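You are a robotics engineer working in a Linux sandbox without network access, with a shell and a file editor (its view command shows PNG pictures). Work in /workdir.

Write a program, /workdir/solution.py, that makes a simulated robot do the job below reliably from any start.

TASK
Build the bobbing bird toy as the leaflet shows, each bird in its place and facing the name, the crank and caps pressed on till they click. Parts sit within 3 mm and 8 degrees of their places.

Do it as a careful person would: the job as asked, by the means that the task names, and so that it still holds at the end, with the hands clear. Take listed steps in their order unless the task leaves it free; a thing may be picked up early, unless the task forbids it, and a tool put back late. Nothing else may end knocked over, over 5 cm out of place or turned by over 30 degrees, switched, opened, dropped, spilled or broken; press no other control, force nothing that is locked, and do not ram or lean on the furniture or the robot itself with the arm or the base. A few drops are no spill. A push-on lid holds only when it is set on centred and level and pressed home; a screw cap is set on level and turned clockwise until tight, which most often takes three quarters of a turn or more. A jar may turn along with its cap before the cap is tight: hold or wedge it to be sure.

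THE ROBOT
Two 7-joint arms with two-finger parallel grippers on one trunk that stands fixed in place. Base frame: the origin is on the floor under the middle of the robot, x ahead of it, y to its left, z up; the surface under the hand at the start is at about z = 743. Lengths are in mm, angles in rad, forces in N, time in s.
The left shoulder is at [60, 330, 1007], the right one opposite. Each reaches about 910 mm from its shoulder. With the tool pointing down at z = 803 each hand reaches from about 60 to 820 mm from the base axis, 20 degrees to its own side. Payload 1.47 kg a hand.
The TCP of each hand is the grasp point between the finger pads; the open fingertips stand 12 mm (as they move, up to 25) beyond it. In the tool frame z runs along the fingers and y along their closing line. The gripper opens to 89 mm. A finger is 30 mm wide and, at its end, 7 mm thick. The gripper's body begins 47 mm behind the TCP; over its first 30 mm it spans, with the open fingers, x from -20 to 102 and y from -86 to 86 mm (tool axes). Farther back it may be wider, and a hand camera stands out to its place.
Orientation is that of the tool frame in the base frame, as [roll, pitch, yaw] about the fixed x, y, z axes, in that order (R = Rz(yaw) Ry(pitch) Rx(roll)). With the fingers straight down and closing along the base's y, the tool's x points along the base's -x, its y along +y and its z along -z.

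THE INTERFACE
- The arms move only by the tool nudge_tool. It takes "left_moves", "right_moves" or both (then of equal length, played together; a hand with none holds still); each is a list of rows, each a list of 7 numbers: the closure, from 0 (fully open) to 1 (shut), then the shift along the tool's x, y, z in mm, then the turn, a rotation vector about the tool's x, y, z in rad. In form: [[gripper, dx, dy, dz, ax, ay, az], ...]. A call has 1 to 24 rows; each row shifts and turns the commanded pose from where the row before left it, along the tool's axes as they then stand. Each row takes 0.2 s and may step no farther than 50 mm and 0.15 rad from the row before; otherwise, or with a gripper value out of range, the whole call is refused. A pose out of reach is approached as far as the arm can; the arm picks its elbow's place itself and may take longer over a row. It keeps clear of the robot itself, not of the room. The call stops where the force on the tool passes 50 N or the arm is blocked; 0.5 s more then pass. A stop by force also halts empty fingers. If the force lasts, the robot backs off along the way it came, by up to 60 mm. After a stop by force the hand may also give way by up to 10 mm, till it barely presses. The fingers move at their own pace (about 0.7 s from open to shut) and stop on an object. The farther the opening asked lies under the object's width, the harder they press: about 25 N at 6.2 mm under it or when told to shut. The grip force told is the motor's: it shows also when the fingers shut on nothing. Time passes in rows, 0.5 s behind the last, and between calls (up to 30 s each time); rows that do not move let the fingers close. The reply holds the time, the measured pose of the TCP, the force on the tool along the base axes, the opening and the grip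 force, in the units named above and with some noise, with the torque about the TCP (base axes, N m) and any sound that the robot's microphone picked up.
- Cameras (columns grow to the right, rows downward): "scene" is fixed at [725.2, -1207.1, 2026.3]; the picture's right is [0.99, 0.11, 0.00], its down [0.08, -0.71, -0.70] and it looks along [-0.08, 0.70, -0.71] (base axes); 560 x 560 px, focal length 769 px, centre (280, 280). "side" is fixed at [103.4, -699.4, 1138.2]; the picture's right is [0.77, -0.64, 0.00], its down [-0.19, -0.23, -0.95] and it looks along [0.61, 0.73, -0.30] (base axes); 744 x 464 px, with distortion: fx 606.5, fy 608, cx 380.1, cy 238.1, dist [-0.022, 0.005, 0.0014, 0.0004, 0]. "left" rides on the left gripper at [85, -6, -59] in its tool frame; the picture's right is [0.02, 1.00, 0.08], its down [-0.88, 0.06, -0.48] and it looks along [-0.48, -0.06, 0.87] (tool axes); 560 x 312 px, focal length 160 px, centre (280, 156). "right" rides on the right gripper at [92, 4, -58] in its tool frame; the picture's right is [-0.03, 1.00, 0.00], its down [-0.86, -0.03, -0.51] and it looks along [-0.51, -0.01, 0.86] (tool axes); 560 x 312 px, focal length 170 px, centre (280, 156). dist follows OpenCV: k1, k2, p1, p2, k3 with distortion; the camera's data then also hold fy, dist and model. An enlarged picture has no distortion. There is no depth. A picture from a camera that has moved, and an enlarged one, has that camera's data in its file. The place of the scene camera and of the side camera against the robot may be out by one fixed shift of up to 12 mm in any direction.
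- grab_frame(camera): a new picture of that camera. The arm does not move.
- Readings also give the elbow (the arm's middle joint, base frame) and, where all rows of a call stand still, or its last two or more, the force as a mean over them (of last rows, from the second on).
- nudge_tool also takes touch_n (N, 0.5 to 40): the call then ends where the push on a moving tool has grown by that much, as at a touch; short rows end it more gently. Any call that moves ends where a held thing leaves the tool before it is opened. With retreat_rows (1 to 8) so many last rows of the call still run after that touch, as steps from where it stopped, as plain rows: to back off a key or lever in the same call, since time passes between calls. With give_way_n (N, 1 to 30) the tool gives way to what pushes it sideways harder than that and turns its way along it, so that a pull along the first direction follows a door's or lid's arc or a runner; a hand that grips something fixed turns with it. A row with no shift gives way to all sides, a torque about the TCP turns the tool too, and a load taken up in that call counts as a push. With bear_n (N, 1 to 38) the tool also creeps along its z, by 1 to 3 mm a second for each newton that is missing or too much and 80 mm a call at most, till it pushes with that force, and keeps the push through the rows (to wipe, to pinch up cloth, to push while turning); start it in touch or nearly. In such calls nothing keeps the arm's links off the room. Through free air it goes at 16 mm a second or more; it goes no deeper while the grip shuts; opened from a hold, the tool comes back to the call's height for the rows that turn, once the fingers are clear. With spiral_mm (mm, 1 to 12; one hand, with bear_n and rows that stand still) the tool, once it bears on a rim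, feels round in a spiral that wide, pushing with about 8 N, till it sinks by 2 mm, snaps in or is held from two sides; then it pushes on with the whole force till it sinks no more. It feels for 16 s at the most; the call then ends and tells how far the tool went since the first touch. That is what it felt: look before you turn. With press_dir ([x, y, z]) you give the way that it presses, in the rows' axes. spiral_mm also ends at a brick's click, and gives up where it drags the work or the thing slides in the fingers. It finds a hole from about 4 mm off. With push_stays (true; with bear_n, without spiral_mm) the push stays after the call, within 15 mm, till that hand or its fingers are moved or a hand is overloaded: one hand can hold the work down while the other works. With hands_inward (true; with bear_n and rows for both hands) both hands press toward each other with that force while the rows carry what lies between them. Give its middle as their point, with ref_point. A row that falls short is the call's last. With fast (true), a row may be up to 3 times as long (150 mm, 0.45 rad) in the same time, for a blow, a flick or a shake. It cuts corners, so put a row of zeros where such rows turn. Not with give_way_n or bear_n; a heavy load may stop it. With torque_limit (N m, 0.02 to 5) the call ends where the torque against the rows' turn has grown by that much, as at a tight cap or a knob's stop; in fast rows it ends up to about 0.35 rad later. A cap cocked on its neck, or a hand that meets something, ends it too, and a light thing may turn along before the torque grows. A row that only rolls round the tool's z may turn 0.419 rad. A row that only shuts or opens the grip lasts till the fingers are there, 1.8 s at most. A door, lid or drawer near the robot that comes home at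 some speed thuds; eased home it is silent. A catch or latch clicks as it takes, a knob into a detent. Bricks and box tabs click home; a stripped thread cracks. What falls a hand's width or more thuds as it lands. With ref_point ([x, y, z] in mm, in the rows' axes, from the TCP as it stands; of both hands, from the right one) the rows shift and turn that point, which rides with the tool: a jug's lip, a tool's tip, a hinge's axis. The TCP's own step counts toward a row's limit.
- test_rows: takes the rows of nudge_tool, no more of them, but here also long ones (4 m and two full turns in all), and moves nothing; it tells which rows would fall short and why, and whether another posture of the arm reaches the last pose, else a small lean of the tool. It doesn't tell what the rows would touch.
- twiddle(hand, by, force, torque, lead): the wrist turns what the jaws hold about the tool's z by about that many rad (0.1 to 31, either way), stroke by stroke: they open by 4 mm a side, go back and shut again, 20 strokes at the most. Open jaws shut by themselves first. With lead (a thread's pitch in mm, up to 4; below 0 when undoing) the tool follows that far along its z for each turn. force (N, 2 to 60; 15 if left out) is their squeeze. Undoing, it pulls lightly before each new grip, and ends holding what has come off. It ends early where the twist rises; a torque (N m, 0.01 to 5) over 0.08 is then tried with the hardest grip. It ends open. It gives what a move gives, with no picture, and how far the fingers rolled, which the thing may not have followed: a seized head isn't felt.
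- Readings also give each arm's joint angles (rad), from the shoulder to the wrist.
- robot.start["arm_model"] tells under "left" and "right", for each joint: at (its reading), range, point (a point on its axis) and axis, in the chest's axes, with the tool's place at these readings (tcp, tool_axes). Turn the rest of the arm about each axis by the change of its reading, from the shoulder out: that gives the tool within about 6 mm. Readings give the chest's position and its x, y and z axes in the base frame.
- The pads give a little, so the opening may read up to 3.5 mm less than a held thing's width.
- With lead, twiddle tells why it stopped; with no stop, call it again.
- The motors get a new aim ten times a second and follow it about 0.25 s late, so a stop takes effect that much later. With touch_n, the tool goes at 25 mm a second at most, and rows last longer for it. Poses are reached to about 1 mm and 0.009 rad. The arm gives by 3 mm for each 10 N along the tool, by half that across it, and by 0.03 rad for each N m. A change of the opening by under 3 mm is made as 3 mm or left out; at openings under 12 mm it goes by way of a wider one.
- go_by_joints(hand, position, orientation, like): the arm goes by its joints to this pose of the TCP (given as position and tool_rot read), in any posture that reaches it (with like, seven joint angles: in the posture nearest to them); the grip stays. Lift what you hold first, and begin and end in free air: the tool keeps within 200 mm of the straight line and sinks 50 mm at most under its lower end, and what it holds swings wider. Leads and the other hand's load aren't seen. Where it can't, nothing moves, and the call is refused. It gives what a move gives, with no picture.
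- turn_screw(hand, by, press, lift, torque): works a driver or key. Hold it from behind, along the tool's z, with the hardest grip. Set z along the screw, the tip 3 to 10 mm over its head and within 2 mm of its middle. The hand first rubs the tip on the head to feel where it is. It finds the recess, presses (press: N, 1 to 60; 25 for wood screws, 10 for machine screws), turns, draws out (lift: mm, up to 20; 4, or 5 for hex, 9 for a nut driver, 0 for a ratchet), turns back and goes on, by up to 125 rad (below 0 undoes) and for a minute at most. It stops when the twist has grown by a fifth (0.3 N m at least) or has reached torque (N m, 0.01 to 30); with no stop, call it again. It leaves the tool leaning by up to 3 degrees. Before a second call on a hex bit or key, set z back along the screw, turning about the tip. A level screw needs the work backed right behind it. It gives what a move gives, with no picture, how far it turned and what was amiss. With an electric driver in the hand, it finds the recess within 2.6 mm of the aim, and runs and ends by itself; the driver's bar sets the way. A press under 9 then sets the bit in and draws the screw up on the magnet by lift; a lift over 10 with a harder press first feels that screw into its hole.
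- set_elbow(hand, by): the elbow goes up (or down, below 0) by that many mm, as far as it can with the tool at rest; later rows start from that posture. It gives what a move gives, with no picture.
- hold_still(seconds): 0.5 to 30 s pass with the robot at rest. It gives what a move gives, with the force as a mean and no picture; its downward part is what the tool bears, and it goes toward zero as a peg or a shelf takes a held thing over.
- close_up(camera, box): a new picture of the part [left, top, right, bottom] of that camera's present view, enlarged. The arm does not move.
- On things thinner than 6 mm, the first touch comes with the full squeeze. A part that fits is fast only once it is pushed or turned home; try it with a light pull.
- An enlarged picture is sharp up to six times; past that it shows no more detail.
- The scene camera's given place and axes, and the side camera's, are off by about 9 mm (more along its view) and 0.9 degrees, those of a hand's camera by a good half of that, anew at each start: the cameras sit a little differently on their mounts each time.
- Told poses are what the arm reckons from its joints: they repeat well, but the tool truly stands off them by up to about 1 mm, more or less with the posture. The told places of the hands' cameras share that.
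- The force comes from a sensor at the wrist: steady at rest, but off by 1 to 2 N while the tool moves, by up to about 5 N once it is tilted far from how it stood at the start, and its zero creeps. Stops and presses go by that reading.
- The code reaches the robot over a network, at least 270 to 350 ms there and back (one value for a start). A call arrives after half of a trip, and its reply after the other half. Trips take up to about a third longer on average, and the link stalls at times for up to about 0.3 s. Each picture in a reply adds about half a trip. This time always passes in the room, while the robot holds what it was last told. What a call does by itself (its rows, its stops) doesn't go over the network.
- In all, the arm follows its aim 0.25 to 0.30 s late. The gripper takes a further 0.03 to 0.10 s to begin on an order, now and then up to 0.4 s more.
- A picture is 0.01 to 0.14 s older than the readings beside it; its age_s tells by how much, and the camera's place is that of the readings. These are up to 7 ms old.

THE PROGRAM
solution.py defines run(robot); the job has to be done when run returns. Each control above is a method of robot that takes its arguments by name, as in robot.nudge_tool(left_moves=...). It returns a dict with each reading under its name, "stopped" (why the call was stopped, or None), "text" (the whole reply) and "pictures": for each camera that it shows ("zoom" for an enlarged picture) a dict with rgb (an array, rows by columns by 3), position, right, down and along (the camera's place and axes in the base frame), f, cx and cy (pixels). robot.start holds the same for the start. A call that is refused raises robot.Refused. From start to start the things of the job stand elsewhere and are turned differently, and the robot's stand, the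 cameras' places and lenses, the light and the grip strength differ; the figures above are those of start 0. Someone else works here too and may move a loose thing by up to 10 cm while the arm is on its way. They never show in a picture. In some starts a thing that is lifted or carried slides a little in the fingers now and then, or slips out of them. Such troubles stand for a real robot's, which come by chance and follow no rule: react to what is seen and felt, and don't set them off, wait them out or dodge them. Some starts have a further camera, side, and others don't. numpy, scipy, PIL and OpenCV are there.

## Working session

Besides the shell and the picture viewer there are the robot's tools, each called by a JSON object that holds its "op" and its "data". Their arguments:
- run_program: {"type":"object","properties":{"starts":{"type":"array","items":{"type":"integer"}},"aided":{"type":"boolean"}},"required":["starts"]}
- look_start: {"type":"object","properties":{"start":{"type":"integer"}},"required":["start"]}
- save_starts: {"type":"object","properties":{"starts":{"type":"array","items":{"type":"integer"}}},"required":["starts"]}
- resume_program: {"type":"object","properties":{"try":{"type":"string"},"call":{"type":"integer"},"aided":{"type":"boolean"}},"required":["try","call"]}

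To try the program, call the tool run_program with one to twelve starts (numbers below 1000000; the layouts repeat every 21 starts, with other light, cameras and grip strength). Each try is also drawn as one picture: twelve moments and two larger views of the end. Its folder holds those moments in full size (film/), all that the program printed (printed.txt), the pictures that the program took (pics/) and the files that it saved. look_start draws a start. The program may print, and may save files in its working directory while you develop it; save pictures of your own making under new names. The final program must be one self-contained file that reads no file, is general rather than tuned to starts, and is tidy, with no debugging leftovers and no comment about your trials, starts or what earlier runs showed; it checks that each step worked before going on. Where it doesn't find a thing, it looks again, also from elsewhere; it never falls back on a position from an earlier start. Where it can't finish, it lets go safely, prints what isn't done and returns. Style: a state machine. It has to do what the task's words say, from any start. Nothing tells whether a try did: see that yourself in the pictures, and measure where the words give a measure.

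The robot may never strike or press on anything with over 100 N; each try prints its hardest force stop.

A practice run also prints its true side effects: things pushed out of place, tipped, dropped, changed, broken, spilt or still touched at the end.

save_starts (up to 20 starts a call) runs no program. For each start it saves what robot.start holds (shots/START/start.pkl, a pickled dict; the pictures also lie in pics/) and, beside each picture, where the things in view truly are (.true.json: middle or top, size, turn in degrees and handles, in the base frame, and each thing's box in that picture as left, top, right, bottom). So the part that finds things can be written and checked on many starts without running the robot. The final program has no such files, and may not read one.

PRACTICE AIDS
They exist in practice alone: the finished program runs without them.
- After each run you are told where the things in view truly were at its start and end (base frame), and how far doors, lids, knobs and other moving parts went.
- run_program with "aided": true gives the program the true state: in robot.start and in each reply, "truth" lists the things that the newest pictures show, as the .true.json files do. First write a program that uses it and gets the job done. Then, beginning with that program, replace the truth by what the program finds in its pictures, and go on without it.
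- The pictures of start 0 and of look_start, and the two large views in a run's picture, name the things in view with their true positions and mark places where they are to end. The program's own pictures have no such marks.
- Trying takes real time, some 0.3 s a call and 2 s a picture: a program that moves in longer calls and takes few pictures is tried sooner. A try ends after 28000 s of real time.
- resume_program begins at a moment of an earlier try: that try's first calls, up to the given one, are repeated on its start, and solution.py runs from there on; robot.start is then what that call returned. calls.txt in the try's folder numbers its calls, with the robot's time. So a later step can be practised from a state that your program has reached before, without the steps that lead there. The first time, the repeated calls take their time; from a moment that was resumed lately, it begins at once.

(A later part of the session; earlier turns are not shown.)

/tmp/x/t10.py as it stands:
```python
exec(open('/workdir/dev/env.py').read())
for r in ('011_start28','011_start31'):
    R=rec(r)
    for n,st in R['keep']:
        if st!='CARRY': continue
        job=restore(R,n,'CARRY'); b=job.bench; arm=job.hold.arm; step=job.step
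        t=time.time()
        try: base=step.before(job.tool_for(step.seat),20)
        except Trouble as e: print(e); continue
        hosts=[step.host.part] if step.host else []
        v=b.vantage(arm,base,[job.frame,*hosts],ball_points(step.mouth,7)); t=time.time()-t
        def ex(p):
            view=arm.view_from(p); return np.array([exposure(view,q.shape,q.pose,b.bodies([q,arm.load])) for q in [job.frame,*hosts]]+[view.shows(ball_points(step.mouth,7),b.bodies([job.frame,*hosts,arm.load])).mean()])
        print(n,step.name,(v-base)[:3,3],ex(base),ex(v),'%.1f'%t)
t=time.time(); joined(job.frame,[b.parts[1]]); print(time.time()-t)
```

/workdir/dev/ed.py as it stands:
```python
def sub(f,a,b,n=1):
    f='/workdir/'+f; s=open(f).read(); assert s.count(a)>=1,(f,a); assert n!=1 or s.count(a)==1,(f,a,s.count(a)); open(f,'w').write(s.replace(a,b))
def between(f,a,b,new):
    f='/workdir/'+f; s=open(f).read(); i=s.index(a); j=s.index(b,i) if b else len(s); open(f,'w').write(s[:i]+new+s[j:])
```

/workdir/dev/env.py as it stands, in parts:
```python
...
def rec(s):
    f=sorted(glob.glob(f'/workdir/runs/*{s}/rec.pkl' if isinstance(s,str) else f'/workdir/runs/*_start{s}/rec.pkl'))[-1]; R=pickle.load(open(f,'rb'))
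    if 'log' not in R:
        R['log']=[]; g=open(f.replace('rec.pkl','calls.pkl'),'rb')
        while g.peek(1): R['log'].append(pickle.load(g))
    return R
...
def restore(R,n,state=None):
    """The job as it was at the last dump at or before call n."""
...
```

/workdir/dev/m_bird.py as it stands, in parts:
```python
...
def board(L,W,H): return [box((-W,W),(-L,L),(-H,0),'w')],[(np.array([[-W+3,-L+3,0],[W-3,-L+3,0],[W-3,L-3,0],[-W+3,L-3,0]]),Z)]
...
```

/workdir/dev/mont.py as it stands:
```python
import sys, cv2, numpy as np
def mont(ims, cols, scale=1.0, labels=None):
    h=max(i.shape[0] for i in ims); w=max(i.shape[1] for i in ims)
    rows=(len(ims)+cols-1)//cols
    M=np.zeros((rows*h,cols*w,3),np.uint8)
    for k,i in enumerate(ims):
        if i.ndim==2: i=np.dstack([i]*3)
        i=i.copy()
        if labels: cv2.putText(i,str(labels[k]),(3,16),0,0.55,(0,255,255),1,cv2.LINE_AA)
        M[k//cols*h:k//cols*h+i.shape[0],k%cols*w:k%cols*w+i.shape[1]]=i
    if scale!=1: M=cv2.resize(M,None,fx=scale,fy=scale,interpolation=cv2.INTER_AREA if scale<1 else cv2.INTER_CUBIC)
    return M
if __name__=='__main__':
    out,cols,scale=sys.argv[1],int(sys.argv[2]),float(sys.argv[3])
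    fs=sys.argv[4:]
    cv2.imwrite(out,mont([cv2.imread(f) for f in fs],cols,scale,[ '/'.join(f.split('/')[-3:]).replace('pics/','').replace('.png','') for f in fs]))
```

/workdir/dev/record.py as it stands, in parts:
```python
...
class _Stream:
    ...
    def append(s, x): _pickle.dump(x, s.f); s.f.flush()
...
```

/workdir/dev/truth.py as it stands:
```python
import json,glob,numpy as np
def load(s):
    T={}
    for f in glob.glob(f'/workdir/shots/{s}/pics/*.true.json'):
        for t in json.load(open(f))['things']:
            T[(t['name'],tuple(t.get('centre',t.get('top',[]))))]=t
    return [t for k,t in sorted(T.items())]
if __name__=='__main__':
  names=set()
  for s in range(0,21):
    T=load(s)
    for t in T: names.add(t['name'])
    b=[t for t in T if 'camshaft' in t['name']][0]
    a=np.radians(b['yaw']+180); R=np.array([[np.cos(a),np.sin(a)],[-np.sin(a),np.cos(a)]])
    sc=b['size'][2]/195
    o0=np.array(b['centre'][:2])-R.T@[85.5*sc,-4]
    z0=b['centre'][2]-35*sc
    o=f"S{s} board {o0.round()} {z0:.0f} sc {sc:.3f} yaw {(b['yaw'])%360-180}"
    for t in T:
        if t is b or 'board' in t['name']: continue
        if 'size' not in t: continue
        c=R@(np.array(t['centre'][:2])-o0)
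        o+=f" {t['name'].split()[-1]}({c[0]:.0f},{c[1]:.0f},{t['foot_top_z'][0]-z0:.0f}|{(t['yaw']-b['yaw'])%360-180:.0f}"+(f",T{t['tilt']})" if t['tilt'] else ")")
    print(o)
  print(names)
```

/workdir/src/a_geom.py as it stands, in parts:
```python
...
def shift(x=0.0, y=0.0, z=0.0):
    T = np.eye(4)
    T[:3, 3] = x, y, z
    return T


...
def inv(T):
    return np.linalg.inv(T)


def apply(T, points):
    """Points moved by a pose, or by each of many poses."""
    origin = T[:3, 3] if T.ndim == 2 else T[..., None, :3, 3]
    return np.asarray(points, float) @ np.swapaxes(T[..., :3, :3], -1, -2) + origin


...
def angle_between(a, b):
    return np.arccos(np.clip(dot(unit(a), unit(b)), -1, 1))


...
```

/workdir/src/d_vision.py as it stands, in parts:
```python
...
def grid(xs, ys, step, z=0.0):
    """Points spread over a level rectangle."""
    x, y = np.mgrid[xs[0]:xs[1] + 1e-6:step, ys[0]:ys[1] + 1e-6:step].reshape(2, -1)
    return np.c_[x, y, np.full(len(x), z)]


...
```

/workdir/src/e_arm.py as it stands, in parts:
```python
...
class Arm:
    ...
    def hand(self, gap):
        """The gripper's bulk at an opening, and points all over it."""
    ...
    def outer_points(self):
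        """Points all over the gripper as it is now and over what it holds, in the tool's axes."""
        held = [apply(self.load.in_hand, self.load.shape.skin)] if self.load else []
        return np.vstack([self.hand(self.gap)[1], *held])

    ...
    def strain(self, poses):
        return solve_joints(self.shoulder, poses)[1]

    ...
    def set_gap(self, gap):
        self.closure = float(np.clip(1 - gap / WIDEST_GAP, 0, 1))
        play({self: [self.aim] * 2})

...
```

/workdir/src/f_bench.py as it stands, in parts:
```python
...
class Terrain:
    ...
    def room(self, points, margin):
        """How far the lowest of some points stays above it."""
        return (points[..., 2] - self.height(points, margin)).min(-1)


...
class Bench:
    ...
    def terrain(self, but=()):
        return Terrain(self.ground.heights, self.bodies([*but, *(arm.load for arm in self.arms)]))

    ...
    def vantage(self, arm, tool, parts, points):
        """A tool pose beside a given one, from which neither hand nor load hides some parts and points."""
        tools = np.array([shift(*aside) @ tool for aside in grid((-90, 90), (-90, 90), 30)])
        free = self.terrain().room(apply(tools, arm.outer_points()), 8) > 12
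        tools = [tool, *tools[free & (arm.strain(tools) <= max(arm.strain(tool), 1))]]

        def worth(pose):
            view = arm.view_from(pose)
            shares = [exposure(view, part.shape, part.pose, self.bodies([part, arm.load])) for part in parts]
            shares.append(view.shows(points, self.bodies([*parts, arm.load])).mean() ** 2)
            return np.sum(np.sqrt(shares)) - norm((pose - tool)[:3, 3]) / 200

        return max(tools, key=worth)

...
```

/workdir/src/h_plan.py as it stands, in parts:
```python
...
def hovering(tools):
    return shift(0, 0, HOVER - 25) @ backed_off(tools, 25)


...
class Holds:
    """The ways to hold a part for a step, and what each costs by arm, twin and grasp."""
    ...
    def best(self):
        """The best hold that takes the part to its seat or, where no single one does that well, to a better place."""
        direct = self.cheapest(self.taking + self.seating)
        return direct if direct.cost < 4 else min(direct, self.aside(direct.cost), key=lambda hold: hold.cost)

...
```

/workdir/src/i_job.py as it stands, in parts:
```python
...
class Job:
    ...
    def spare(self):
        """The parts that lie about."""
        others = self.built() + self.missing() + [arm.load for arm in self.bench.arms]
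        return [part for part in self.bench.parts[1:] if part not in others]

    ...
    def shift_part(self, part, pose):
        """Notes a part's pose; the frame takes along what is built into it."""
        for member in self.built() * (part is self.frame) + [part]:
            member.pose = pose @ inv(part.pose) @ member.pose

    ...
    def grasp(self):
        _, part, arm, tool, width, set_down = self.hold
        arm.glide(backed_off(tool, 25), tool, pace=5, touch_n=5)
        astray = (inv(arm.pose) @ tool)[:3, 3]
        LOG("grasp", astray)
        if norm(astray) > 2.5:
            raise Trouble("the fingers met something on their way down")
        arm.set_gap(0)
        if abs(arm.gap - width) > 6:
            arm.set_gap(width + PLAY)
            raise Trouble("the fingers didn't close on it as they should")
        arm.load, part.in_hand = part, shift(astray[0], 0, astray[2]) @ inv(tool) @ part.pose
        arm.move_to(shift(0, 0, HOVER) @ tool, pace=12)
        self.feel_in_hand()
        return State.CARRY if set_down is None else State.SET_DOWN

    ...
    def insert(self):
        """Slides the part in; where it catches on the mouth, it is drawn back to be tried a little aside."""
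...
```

```bash
cd /workdir && python - <<'EOF'
exec(open('/workdir/dev/ed.py').read())
f='src/f_bench.py'
between(f,'        tools = np.array([shift(*aside) @ tool','        def worth(pose)','''        terrain, bulk, tools = self.terrain(), apply(tool, arm.outer_points()), [tool]
        for rise, aside in itertools.product((0, 30), grid((-90, 90), (-90, 90), 30)):
            pose, way = shift(*aside + rise * Z) @ tool, np.linspace(0 * aside, aside, 9)[:, None] + rise * Z
            if terrain.room(bulk + way, 10).min() > 10 and arm.strain(pose) <= max(arm.strain(tool), 1):
                tools.append(pose)

''')
sub(f,"""A tool pose beside a given one, from which neither hand nor load hides some parts and points.""","""A tool pose with a free way to a given one, from which neither hand nor load hides some parts and points.""")
sub('src/i_job.py','''        arm.set_gap(0)
        if abs(arm.gap - width) > 6:''','''        arm.set_gap(0)
        self.counts[self.step, "insertions"] = 0
        if abs(arm.gap - width) > 6:''')
EOF
python /tmp/x/t10.py | head -12; cat > /tmp/x/t11.py <<'EOF'
exec(open('/workdir/dev/env.py').read())
R=rec('012_start12'); print([k for k in R['keep']][-22:])
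job=restore(R,10000,'PLAN'); b=job.bench
step=next(s for s in job.steps if not s.part); part=[p for p in job.spare() if p.name=='cap'][0]
print(part.pose[:3,3],job.frame.pose[:3,3],b.board[:3,3],apply(inv(b.board),part.pose[:3,3]))
h=Holds(b,part,step); print(h.taking.min(),h.seating.min())
job.shift_part(job.frame,shift(-45,21,0)@job.frame.pose)
h=Holds(b,part,step); print(h.taking.min(),h.seating.min()); H=h.best(); print(H.cost,H.arm.side,H.tool,H.set_down)
EOF
python /tmp/x/t11.py; grep -v '^  ' runs/012_start12/log.txt | grep 'hold \|check\|seated' | cut -c1-150
```

```text
109 camshaft [30.  0. 30.] [0.42 0.  ] [0.81 1.  ] 0.4
129 crank [0. 0. 0.] [0.27 0.69] [0.27 0.69] 0.3
180 deck [-60. -30.   0.] [0.02 0.  ] [0.28 1.  ] 0.5
198 cap [0. 0. 0.] [0.24 1.  ] [0.24 1.  ] 0.6
244 cap [0. 0. 0.] [0.44 1.  ] [0.44 1.  ] 0.6
265 rod [0. 0. 0.] [0.39 0.93 1.  ] [0.39 0.93 1.  ] 0.8
292 rod [0. 0. 0.] [0.32 0.91 0.92] [0.32 0.91 0.92] 1.0
312 rod [0. 0. 0.] [0.31 0.87 0.92] [0.31 0.87 0.92] 0.9
348 rod [0. 0. 0.] [0.48 0.86 1.  ] [0.48 0.86 1.  ] 0.9
371 red bird [30. 60. 30.] [0.13 0.   0.  ] [0.21 1.   1.  ] 0.8
410 red bird [ 0. 60.  0.] [0.23 0.   0.  ] [0.23 1.   1.  ] 0.7
450 red bird [0. 0. 0.] [0.54 0.65 1.  ] [0.54 0.65 1.  ] 0.7
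[(311, 'INSERT'), (314, 'LINE_UP'), (317, 'INSERT'), (320, 'LINE_UP'), (323, 'INSERT'), (334, 'PLAN'), (334, 'RECOVER'), (347, 'PLAN'), (347, 'RECOVER'), (361, 'PLAN'), (361, 'RECOVER'), (373, 'PLAN'), (373, 'RECOVER'), (385, 'PLAN'), (385, 'RECOVER'), (397, 'PLAN'), (397, 'RECOVER'), (409, 'PLAN'), (409, 'RECOVER'), (421, 'PLAN'), (421, 'RECOVER'), (433, 'PLAN')]
[819.28   6.38 761.8 ] [697.68 -10.25 762.14] [672.91 -80.21 761.94] [149.63  80.82  -0.14]
inf 0.1786648046852354
inf 0.004146953542645669
inf left [[  0.     0.99   0.17 815.89]
 [ -0.02   0.17  -0.99  26.31]
 [ -1.    -0.     0.02 768.95]
 [  0.     0.     0.     1.  ]] None
[57] hold camshaft 5.43 right [  0.96   0.04   0.26   0.23   0.35  -0.91 753.92 -83.61 800.46] [ -0.02   1.     0.   652.52  10.55 806.01]
[73] hold camshaft 1.62 left [ -0.87  -0.02  -0.5    0.5    0.01  -0.87 647.84  11.71 818.77] False
[163] hold camshaft 23.89 right [  0.98   0.18   0.03   0.07  -0.22  -0.97 588.27 -17.35 791.9 ] [  0.11   0.99  -0.   699.18 -10.64 805.99]
[179] hold rod 3.14 left [ -0.11   0.99  -0.     0.18   0.02  -0.98 736.69 112.77 825.92] [  0.     0.     1.   621.26 218.01 761.94]
[194] hold crank 3.03 right [   1.      0.05    0.      0.     -0.     -1.    612.26 -295.3   795.44] [  0.    -1.     0.   570.26  -0.1  781.34]
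[209] hold crank 1.03 left [  1.    -0.    -0.    -0.    -0.    -1.   567.1  -18.13 795.44] False
[235] seated crank 1 [ 0.41 -1.69  0.08]
[243] check crank [-0.57 -0.58  0.01]
[243] hold deck 1.39 right [ -0.94   0.33  -0.     0.06   0.16  -0.98 526.88  92.72 789.64] False
[258] seated deck 0 [0.44 0.78 0.58]
[263] check deck [ 0.33 -0.6  -0.42]
[263] hold cap 2.44 left [  0.63   0.78  -0.     0.01  -0.01  -1.   683.72 206.73 789.76] [  0.     0.     1.   559.88  -4.55 761.94]
[278] hold cap 0.17 right [  0.88   0.47   0.    -0.     0.    -1.   561.93  -4.59 789.54] False
[329] seated cap 1 [0.61 0.46 0.41]
[334] check cap [0.09 0.35 0.3 ]
[334] hold cap inf left [  1.     0.07  -0.01   0.07  -1.     0.   819.3   26.35 769.76] False
[347] hold cap inf left [  1.     0.02   0.03   0.02  -1.     0.01 818.55  26.82 768.88] False
[361] hold cap inf left [  1.     0.05   0.01   0.05  -1.    -0.01 818.22  26.61 768.84] False
[373] hold cap inf left [  0.99   0.16  -0.     0.16  -0.99   0.01 816.18  26.86 767.68] False
[385] hold cap inf left [  0.99   0.12   0.01   0.12  -0.99   0.01 816.66  26.67 769.07] False
[397] hold cap inf left [  0.99   0.14   0.01   0.14  -0.99   0.01 816.21  26.83 768.72] False
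[409] hold cap inf left [  0.99   0.16   0.     0.16  -0.99   0.   816.1   26.62 768.13] False
[421] hold cap inf left [  0.99   0.16   0.     0.16  -0.99   0.02 815.83  26.5  768.86] False
[433] hold cap inf left [  0.99   0.17  -0.     0.17  -0.99   0.02 815.89  26.31 768.95] False
```

View /workdir/runs/012_start12/film.png

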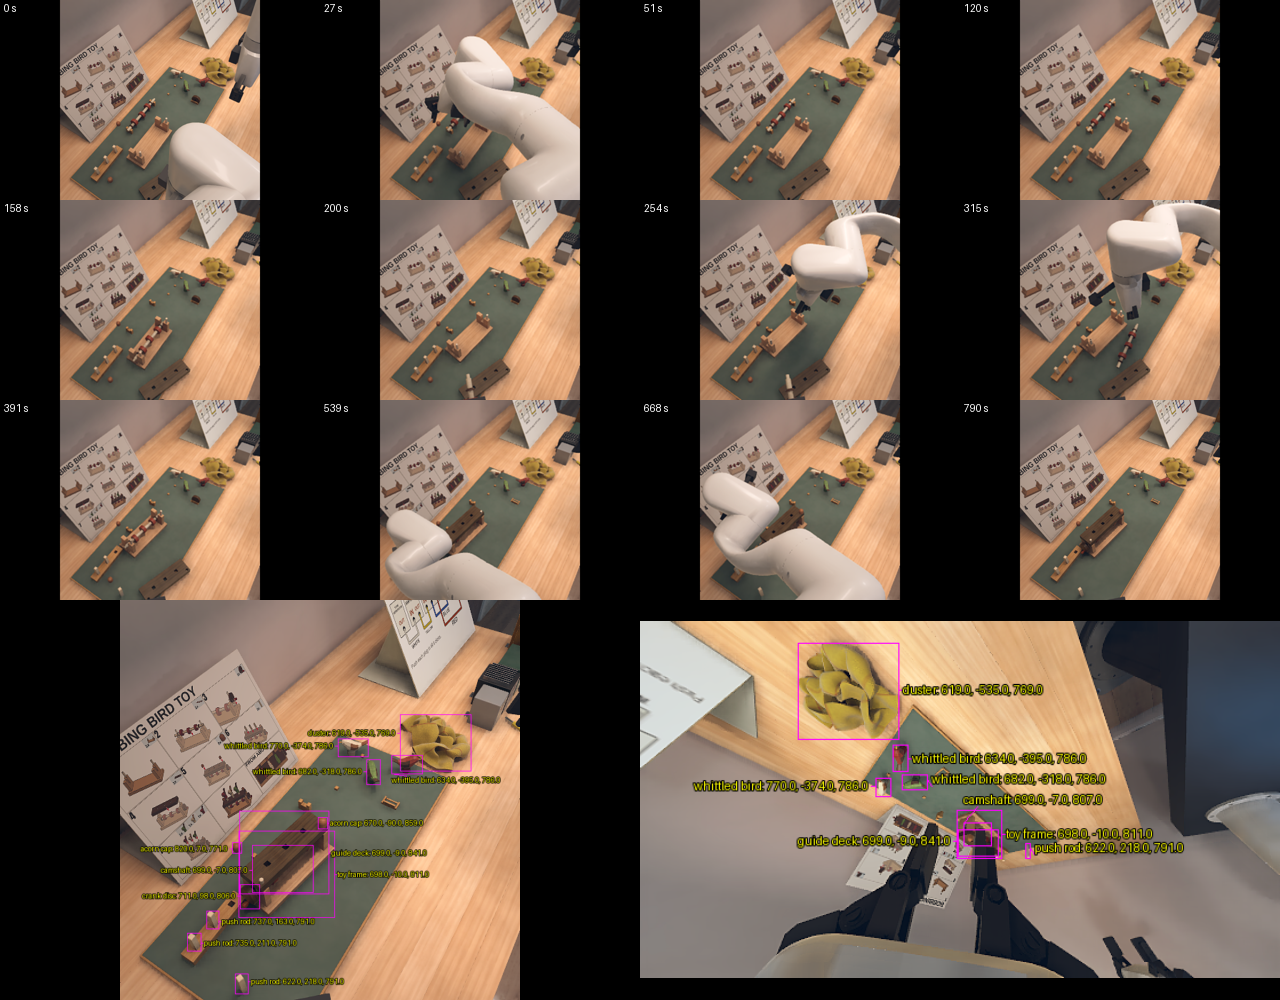

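```bash
cd /workdir && cat /tmp/x/t7.py | head -40; cat > /tmp/x/t11.py <<'EOF'
exec(open('/workdir/dev/env.py').read())
R=rec('012_start12')
job=restore(R,10000,'PLAN'); b=job.bench
step=next(s for s in job.steps if not s.part); part=[p for p in job.spare() if p.name=='cap'][0]
for mv in (0,1):
  job.shift_part(job.frame,shift(-45*mv,21*mv,0)@job.frame.pose)
  h=Holds(b,part,step)
  tools=((part.pose@part.twins)[:,None]@h.grasps).reshape(-1,4,4); tools=tools[tools[:,2,2]<-0.34]
  for arm in b.arms:
    s=arm.strain(tools); s2=arm.strain(hovering(tools)); w=arm.hand(27)[1]
    room=h.terrain.room(apply(tools,w),2); tilt=np.degrees(angle_between(tools[:,:3,2],-Z)).round()
    for t in np.unique(tilt):
        m=tilt==t; k=np.argmin(s2[m]); m2=m&(room>1)
        print(mv,arm.side,t,'min strain %.2f %.2f room %.1f'%(s[m][k],s2[m][k],room[m][k]),'free:',m2.sum() and (s[m2].min().round(2),s2[m2].min().round(2)))
EOF
python /tmp/x/t11.py
```

```text
exec(open('/workdir/dev/env.py').read())
GT=pickle.load(open('/tmp/x/gt.pkl','rb'))
def setup(s):
    global LOG,SURE
    fx,fr,k=pickle.load(open(f'/tmp/x/cal{s}.pkl','rb'))
    bench,K,P=load_views(s,fx); P=[p for p in P if p.tag in('survey',)]; b=GT[s][0]; bench.set_board(b,k)
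    g=apply(b,grid((-140,140),(-340,340),10))
    for p in P: p.mat_tint=np.median(p.tints(g[p.shows(g)]),0)
    job=Job(bench.arms[0].robot); job.bench=bench; job.survey=P; job.frame=Part('frame',k); job.frame.pose=fr
    bench.parts=[job.frame]+[Part(kind, k) for kind in ("deck", "camshaft")] + [Part("bird", k, paint) for paint in BIRD_NAMES]+[Part(kind, k) for kind in ("crank", "rod", "rod", "rod", "cap", "cap")]
    c=f'/tmp/x/parts{s}.pkl'
    if not os.path.exists(c):
        o=[s]; LOG=lambda *a: o.append(round(float(a[2 if a[0]=='found' else 1]),2)); SURE=.72 if s!=49 else .6
        t=time.time(); job.find_parts(); print(*o,'%.0fs'%(time.time()-t),'shaft',euler(inv(b)@bench.parts[2].pose).round())
        pickle.dump([p.pose for p in bench.parts],open(c,'wb'))
    for p,q in zip(bench.parts,pickle.load(open(c,'rb'))): p.pose=q
    job.steps=building_steps(job.frame,list(BIRD_NAMES),k); LOG=lambda *a:None
    return job,bench,fr,k
if __name__=='__main__':
  for s in map(int,sys.argv[1:]):
    job,bench,fr,k=setup(s)
    o=f'{s} L{s%21}'
    for st in job.steps:
        t=time.time()
        try: job.plan()
        except Trouble as e: pass
        h=job.hold; o+=f' | {st.name[:5]} {h.arm.side[0]} {h.cost:.1f}{"*" if h.set_down is not None else ""} t{np.degrees(angle_between(h.tool[:3,2],-Z)):.0f} {time.time()-t:.0f}s'
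        if st.name=='crank':
            try: poking_pose(bench,bracing_arm(bench,job.seat()),apply(fr,np.array([-POST_OUTER,0,SHAFT_Z])*k),-job.inward(),30)
            except Trouble as e: o+=' NOBRACE'
        st.part=h.part; h.part.pose=job.seat()
        if st.clicks:
            try: poking_pose(bench,h.arm,apply(job.seat(),Z*k*(CAP_HEIGHT if st.name=='cap' else CRANK_THICKNESS)),job.inward(),0)
            except Trouble as e: o+=' NOPOKE'
    print(o,flush=True)
0 left 1.0 min strain 3.06 3.19 room -2.3 free: 0
0 left 9.0 min strain 2.77 2.87 room -22.3 free: 0
0 left 10.0 min strain 2.11 2.21 room -24.5 free: 0
0 left 11.0 min strain 2.14 2.24 room -24.2 free: 0
0 left 19.0 min strain 2.43 2.50 room -46.1 free: 0
0 left 20.0 min strain 1.26 1.30 room -51.4 free: 0
0 left 21.0 min strain 1.31 1.35 room -47.8 free: 0
0 left 29.0 min strain 2.16 2.19 room -75.9 free: 0
0 left 30.0 min strain 0.56 0.52 room -32.8 free: 0
0 left 31.0 min strain 0.64 0.60 room -72.4 free: 0
0 left 39.0 min strain 1.99 1.95 room -107.0 free: 0
0 left 40.0 min strain 0.75 0.53 room -83.7 free: 0
0 left 41.0 min strain 0.54 0.42 room -46.5 free: 0
0 left 49.0 min strain 1.91 1.81 room -133.8 free: 0
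0 left 50.0 min strain 0.86 0.34 room -117.3 free: 0
0 left 51.0 min strain 0.83 0.68 room -57.3 free: 0
0 left 59.0 min strain 1.91 1.74 room -140.5 free: 0
0 left 60.0 min strain 0.42 0.61 room -96.5 free: 0
0 left 61.0 min strain 0.43 0.57 room -96.7 free: 0
0 left 69.0 min strain 1.96 1.75 room -156.1 free: 0
0 left 70.0 min strain 1.22 1.12 room -152.3 free: 0
0 right 1.0 min strain 3.25 3.38 room -6.3 free: 0
0 right 9.0 min strain 2.34 2.43 room -27.1 free: 0
0 right 10.0 min strain 2.29 2.39 room -27.6 free: 0
0 right 11.0 min strain 2.90 3.01 room -27.3 free: 0
0 right 19.0 min strain 1.51 1.56 room -50.0 free: 0
0 right 20.0 min strain 1.43 1.48 room -50.5 free: 0
0 right 21.0 min strain 2.50 2.58 room -49.3 free: 0
0 right 29.0 min strain 0.83 0.80 room -73.8 free: 0
0 right 30.0 min strain 0.71 0.68 room -31.3 free: 0
0 right 31.0 min strain 2.19 2.22 room -73.2 free: 0
0 right 39.0 min strain 0.76 0.53 room -86.3 free: 0
0 right 40.0 min strain 0.77 0.54 room -87.3 free: 0
0 right 41.0 min strain 1.97 1.94 room -97.3 free: 0
0 right 49.0 min strain 1.16 0.41 room -49.8 free: 0
0 right 50.0 min strain 1.35 0.48 room -115.2 free: 0
0 right 51.0 min strain 1.85 1.75 room -121.7 free: 0
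0 right 59.0 min strain 0.98 0.80 room -58.3 free: 0
0 right 60.0 min strain 0.52 0.71 room -94.9 free: 0
0 right 61.0 min strain 1.82 1.64 room -96.7 free: 0
0 right 69.0 min strain 0.67 0.28 room -165.7 free: 0
0 right 70.0 min strain 0.08 0.01 room -116.1 free: 0
1 left 1.0 min strain 3.06 3.19 room 3.0 free: (np.float64(3.06), np.float64(3.19))
1 left 9.0 min strain 2.77 2.87 room -1.1 free: 0
1 left 10.0 min strain 2.11 2.21 room -14.9 free: 0
1 left 11.0 min strain 2.14 2.24 room -1.6 free: 0
1 left 19.0 min strain 2.43 2.50 room -5.5 free: 0
1 left 20.0 min strain 1.26 1.30 room -47.4 free: 0
1 left 21.0 min strain 1.31 1.35 room -36.0 free: 0
1 left 29.0 min strain 2.16 2.19 room -9.5 free: 0
1 left 30.0 min strain 0.56 0.52 room -9.9 free: 0
1 left 31.0 min strain 0.64 0.60 room -67.2 free: 0
1 left 39.0 min strain 1.99 1.95 room -20.3 free: 0
1 left 40.0 min strain 0.75 0.53 room -80.3 free: 0
1 left 41.0 min strain 0.54 0.42 room -13.4 free: 0
1 left 49.0 min strain 1.91 1.81 room -46.6 free: 0
1 left 50.0 min strain 0.86 0.34 room -117.0 free: 0
1 left 51.0 min strain 0.83 0.68 room -50.4 free: 0
1 left 59.0 min strain 1.91 1.74 room -69.1 free: 0
1 left 60.0 min strain 0.42 0.61 room -86.3 free: 0
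1 left 61.0 min strain 0.43 0.57 room -83.1 free: 0
1 left 69.0 min strain 1.96 1.75 room -68.7 free: 0
1 left 70.0 min strain 1.22 1.12 room -123.2 free: 0
1 right 1.0 min strain 3.25 3.38 room 3.2 free: (np.float64(3.25), np.float64(3.38))
1 right 9.0 min strain 2.34 2.43 room -1.1 free: 0
1 right 10.0 min strain 2.29 2.39 room -7.1 free: 0
1 right 11.0 min strain 2.90 3.01 room -1.6 free: 0
1 right 19.0 min strain 1.51 1.56 room -5.5 free: 0
1 right 20.0 min strain 1.43 1.48 room -38.5 free: 0
1 right 21.0 min strain 2.50 2.58 room -32.4 free: 0
1 right 29.0 min strain 0.83 0.80 room -9.5 free: 0
1 right 30.0 min strain 0.71 0.68 room -9.6 free: 0
1 right 31.0 min strain 2.19 2.22 room -63.9 free: 0
1 right 39.0 min strain 0.76 0.53 room -4.5 free: 0
1 right 40.0 min strain 0.77 0.54 room -81.5 free: 0
1 right 41.0 min strain 1.97 1.94 room -91.3 free: 0
1 right 49.0 min strain 1.16 0.41 room -11.4 free: 0
1 right 50.0 min strain 1.35 0.48 room -112.9 free: 0
1 right 51.0 min strain 1.85 1.75 room -118.5 free: 0
1 right 59.0 min strain 0.98 0.80 room -56.6 free: 0
1 right 60.0 min strain 0.52 0.71 room -81.3 free: 0
1 right 61.0 min strain 1.82 1.64 room -83.1 free: 0
1 right 69.0 min strain 0.67 0.28 room -78.4 free: 0
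1 right 70.0 min strain 0.08 0.01 room -104.1 free: 0
```

```bash
cd /workdir && cat dev/truth.py; python - <<'EOF'
import sys; sys.path.insert(0,'dev'); import truth
T=truth.load(0)
for t in T: print({k:v for k,v in t.items() if k not in('box',)})
EOF
ls /tmp/x/parts*.pkl
```

```text
import json,glob,numpy as np
def load(s):
    T={}
    for f in glob.glob(f'/workdir/shots/{s}/pics/*.true.json'):
        for t in json.load(open(f))['things']:
            T[(t['name'],tuple(t.get('centre',t.get('top',[]))))]=t
    return [t for k,t in sorted(T.items())]
if __name__=='__main__':
  names=set()
  for s in range(0,21):
    T=load(s)
    for t in T: names.add(t['name'])
    b=[t for t in T if 'camshaft' in t['name']][0]
    a=np.radians(b['yaw']+180); R=np.array([[np.cos(a),np.sin(a)],[-np.sin(a),np.cos(a)]])
    sc=b['size'][2]/195
    o0=np.array(b['centre'][:2])-R.T@[85.5*sc,-4]
    z0=b['centre'][2]-35*sc
    o=f"S{s} board {o0.round()} {z0:.0f} sc {sc:.3f} yaw {(b['yaw'])%360-180}"
    for t in T:
        if t is b or 'board' in t['name']: continue
        if 'size' not in t: continue
        c=R@(np.array(t['centre'][:2])-o0)
        o+=f" {t['name'].split()[-1]}({c[0]:.0f},{c[1]:.0f},{t['foot_top_z'][0]-z0:.0f}|{(t['yaw']-b['yaw'])%360-180:.0f}"+(f",T{t['tilt']})" if t['tilt'] else ")")
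    print(o)
  print(names)
{'name': 'acorn cap', 'centre': [637.0, 88.0, 764.0], 'size': [17.0, 17.0, 19.0], 'yaw': 161.0, 'tilt': 0, 'foot_top_z': [754.0, 773.0]}
{'name': 'acorn cap', 'centre': [764.0, 287.0, 751.0], 'size': [17.0, 17.0, 19.0], 'yaw': -1.0, 'tilt': 90, 'foot_top_z': [741.0, 762.0]}
{'name': 'bobbing bird toy project board', 'centre': [670.0, -71.0, 761.0], 'size': [688.0, 306.0, 36.0], 'yaw': -94.0, 'tilt': 0, 'foot_top_z': [743.0, 779.0]}
{'name': 'camshaft', 'centre': [755.0, -81.0, 778.0], 'size': [35.0, 35.0, 195.0], 'yaw': 176.0, 'tilt': 90, 'foot_top_z': [760.0, 795.0]}
{'name': 'crank disc', 'centre': [586.0, -270.0, 773.0], 'size': [38.0, 38.0, 28.0], 'yaw': -4.0, 'tilt': 90, 'foot_top_z': [753.0, 794.0]}
{'name': 'guide deck', 'centre': [535.0, 124.0, 763.0], 'size': [181.0, 53.0, 17.0], 'yaw': -136.0, 'tilt': 0, 'foot_top_z': [754.0, 772.0]}
{'name': 'push rod', 'centre': [731.0, 120.0, 783.0], 'size': [10.0, 10.0, 57.0], 'yaw': -117.0, 'tilt': 0, 'foot_top_z': [754.0, 812.0]}
{'name': 'push rod', 'centre': [734.0, 162.0, 783.0], 'size': [10.0, 10.0, 57.0], 'yaw': 8.0, 'tilt': 0, 'foot_top_z': [754.0, 812.0]}
{'name': 'push rod', 'centre': [762.0, 205.0, 783.0], 'size': [10.0, 10.0, 57.0], 'yaw': 79.0, 'tilt': 0, 'foot_top_z': [754.0, 812.0]}
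{'name': 'toy frame', 'centre': [616.0, -107.0, 803.0], 'size': [191.0, 81.0, 96.0], 'yaw': 90.0, 'tilt': 0, 'foot_top_z': [754.0, 851.0]}
{'name': 'whittled bird', 'centre': [608.0, -396.0, 778.0], 'size': [22.0, 72.0, 48.0], 'yaw': 91.0, 'tilt': 0, 'foot_top_z': [754.0, 802.0]}
{'name': 'whittled bird', 'centre': [730.0, -225.0, 778.0], 'size': [22.0, 72.0, 48.0], 'yaw': -49.0, 'tilt': 0, 'foot_top_z': [754.0, 802.0]}
{'name': 'whittled bird', 'centre': [741.0, -288.0, 778.0], 'size': [22.0, 72.0, 48.0], 'yaw': 88.0, 'tilt': 0, 'foot_top_z': [754.0, 802.0]}
/tmp/x/parts42.pkl
/tmp/x/parts43.pkl
/tmp/x/parts45.pkl
/tmp/x/parts48.pkl
/tmp/x/parts49.pkl
/tmp/x/parts52.pkl
/tmp/x/parts54.pkl
/tmp/x/parts56.pkl
/tmp/x/parts60.pkl
/tmp/x/parts62.pkl
```

```bash
cd /workdir && python dev/truth.py | sed 's/ duster([^)]*)//' | cut -c1-330
```

```text
S0 board [670. -71.] 743 sc 1.000 yaw -4.0 cap(-44,156,11|165) cap(69,364,-2|3,T90) disc(-70,-204,10|0,T90) deck(-148,185,11|-132) rod(48,195,11|-113) rod(48,237,11|12) rod(73,282,11|83) frame(-51,-40,11|94) bird(-39,-328,11|95) bird(71,-149,11|-45) bird(86,-211,11|92)
S1 board [670. 145.] 731 sc 0.969 yaw 10.0 cap(4,359,-0|126) cap(-20,115,12|139) disc(-67,-199,10|0,T90) deck(-188,201,-0|-152,T5) rod(46,213,12|-84) rod(70,272,12|90) rod(65,152,12|-2) frame(-24,-35,12|-62) bird(-3,-322,12|127) bird(129,-74,12|168) bird(96,-368,-0|-35)
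S2 board [618.  41.] 739 sc 1.010 yaw 2.0 cap(74,364,0|-32) cap(145,93,11|-11) disc(-70,-208,10|1,T90) deck(-113,221,11|-54) rod(48,201,11|-157) rod(70,285,11|-92) rod(71,237,11|-83) frame(-29,-3,11|-80) bird(-34,-158,11|-71) bird(12,-308,11|-179) bird(85,-256,11|51)
S3 board [663. -52.] 735 sc 1.031 yaw -6.0 cap(12,236,11|-124) cap(38,184,11|134) disc(-69,-212,10|0,T90) deck(-174,179,-1|169,T6) rod(50,240,11|-91) rod(73,192,11|-84) rod(71,290,11|90) frame(-36,26,11|-80) bird(66,-256,11|-99) bird(117,-345,11|39) bird(109,-146,11|-40)
S4 board [604. -70.] 736 sc 1.026 yaw 0.0 cap(32,39,11|-35) cap(136,256,11|104) disc(-70,-211,10|0,T90) deck(-145,65,11|80) rod(44,198,11|-164) rod(72,290,11|84) rod(73,241,11|175) frame(-54,23,11|-91) bird(-33,-264,11|58) bird(79,-162,11|115) bird(149,-277,11|-49)
S5 board [632. -75.] 740 sc 1.041 yaw -1.0 cap(13,302,11|-27) cap(152,67,11|158) disc(-73,-213,10|0,T90) deck(-154,217,11|-77) rod(54,299,11|-163) rod(75,195,11|90) rod(75,245,11|96) frame(-44,-13,11|-96) bird(24,-306,11|-41) bird(24,-189,11|55) bird(141,-240,11|-163)
S6 board [700.  99.] 744 sc 0.995 yaw 11.0 cap(64,361,1|62) cap(71,116,12|16) disc(-65,-207,10|1,T90) deck(-180,184,1|-177,T6) rod(47,271,12|-81) rod(68,232,12|-177) rod(69,185,12|91) frame(-37,-13,12|-89) bird(-47,-276,12|176) bird(61,-173,12|-89) bird(106,-223,12|85)
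S7 board [859. 117.] 740 sc 1.031 yaw -141.0 cap(-76,-319,4|-40) cap(-54,-143,16|-76) disc(351,97,14|146,T90) deck(154,-308,16|46) rod(-27,-244,16|-53) rod(-22,-198,16|-124) rod(6,-156,16|-124) frame(224,-62,16|50) bird(352,181,16|-57) bird(254,90,16|165) bird(216,196,16|33) plug(746,363,4|56,T90) plug(775,407,4|56,T90)
S8 board [647.  53.] 742 sc 1.046 yaw -5.0 cap(6,286,12|-110) cap(113,193,12|131) disc(-72,-215,11|0,T90) deck(-182,167,-0|-124,T7) rod(51,292,12|92) rod(73,195,12|3) rod(73,244,12|-175) frame(2,12,12|-96) bird(-19,-228,12|-10) bird(21,-298,12|-87) bird(104,-356,12|93)
S9 board [617. -84.] 747 sc 1.026 yaw -1.0 cap(66,326,12|124) cap(156,33,12|60) disc(-71,-211,10|0,T90) deck(-98,251,12|-92) rod(50,258,12|-30) rod(73,191,12|92) rod(74,289,12|-89) frame(-67,-12,12|-79) bird(-57,-252,12|118) bird(80,-194,12|40) bird(108,-299,12|-123)
S10 board [668. 164.] 736 sc 1.026 yaw 10.0 cap(95,343,12|-4) cap(118,184,12|-63) disc(-72,-210,10|0,T90) deck(-139,80,12|72) rod(51,240,12|-101) rod(72,289,12|-177) rod(72,192,12|-178) frame(-32,-8,12|-77) bird(16,-271,12|133) bird(50,-338,12|-1) bird(121,-177,12|45) plug(-247,-653,-0|-90,T90) plug(-248,-707,-0|-90,T90)
S11 board [821. -47.] 741 sc 1.026 yaw -177.0 cap(155,-146,12|-8) cap(101,-381,-2|36,T90) disc(244,203,11|-180,T90) deck(301,-206,12|-143) rod(104,-296,12|4) rod(104,-247,12|-176) rod(104,-198,12|4) frame(214,64,12|-109) bird(94,157,12|56) bird(64,298,12|-32) bird(55,235,12|92) plug(418,648,-0|90,T90) plug(417,702,-0|90,T90)
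S12 board [674. -78.] 750 sc 1.021 yaw 2.0 cap(24,280,12|-172) cap(149,80,12|57) disc(-70,-211,10|0,T90) deck(-139,180,12|69) rod(71,287,12|4) rod(72,239,12|4) rod(72,190,12|95) frame(-18,90,12|89) bird(-51,-315,12|-58) bird(-0,-240,12|42) bird(86,-299,12|124)
S13 board [678.   4.] 738 sc 0.995 yaw -7.0 cap(17,296,12|-34) cap(41,148,12|167) disc(-68,-205,10|0,T90) deck(-159,252,-0|12,T7) rod(47,283,12|73) rod(70,186,12|-178) rod(69,233,12|3) frame(-35,-11,12|-79) bird(-12,-321,12|91) bird(-30,-157,12|96) bird(106,-327,12|-106)
S14 board [625. -38.] 730 sc 0.990 yaw 2.0 cap(33,-7,12|153) cap(135,236,12|-11) disc(-69,-203,10|0,T90) deck(-171,71,-0|-89,T15) rod(51,264,12|-6) rod(72,232,12|178) rod(71,185,12|92) frame(-51,15,12|-104) bird(-16,-174,12|-163) bird(29,-293,12|-16) bird(98,-301,12|144)
S15 board [815. -32.] 736 sc 0.995 yaw 178.0 cap(185,-232,11|-86) cap(54,77,11|-87) disc(237,196,10|-180,T90) deck(321,-203,11|37) rod(126,-288,11|25) rod(100,-194,11|-86) rod(81,-221,11|6) frame(219,-20,11|91) bird(86,235,11|-55) bird(67,176,11|95) bird(32,325,11|-98)
S16 board [643.  39.] 731 sc 1.046 yaw -4.0 cap(-51,273,12|-166) cap(154,106,12|2) disc(-73,-214,10|0,T90) deck(-168,178,-0|-10,T7) rod(75,194,12|-87) rod(75,245,12|-6) rod(75,295,12|-175) frame(-27,10,12|-86) bird(17,-318,12|-78) bird(55,-139,12|53) bird(77,-222,12|-154)
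S17 board [809. -54.] 742 sc 0.995 yaw 178.0 cap(136,-169,12|-103) cap(33,-344,12|-133) disc(237,196,10|-180,T90) deck(297,-254,12|-100) rod(125,-294,12|-76) rod(100,-194,12|90) rod(100,-241,12|-84) frame(233,54,12|-120) bird(153,264,12|163) bird(51,320,12|-45) bird(25,176,12|71)
S18 board [644. -31.] 744 sc 0.990 yaw 4.0 cap(-46,-124,11|-137) cap(95,326,11|147) disc(-67,-221,10|-11,T90) deck(-200,207,-0|-153,T5) rod(49,281,11|177) rod(71,233,11|95) rod(71,185,11|2) frame(-58,12,11|-94) bird(23,-240,11|89) bird(113,-209,11|-7) bird(114,-313,11|85)
S19 board [791. -36.] 731 sc 0.979 yaw -180.0 cap(60,-307,11|42) cap(38,-169,11|44) disc(233,195,9|-179,T90) deck(302,-198,11|-98) rod(100,-237,11|-90) rod(100,-284,11|2) rod(99,-190,11|92) frame(227,-10,11|73) bird(184,274,11|-51) bird(42,246,11|-44) bird(32,139,11|107)
S20 board [608.  41.] 743 sc 0.969 yaw 0.0 cap(96,320,11|-114) cap(105,102,11|19) disc(-66,-200,9|1,T90) deck(-180,22,-1|-106,T8) rod(40,188,11|-176) rod(67,227,11|174) rod(67,273,11|178) frame(-54,109,11|108) bird(-29,-287,11|139) bird(-18,-155,11|-4) bird(143,-285,11|-40)
{'yellow plug', 'toy frame', 'yellow lead', 'duster', 'whittled bird', 'crank disc', 'acorn cap', 'guide deck', 'push rod', 'camshaft', 'bobbing bird toy project board'}
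```

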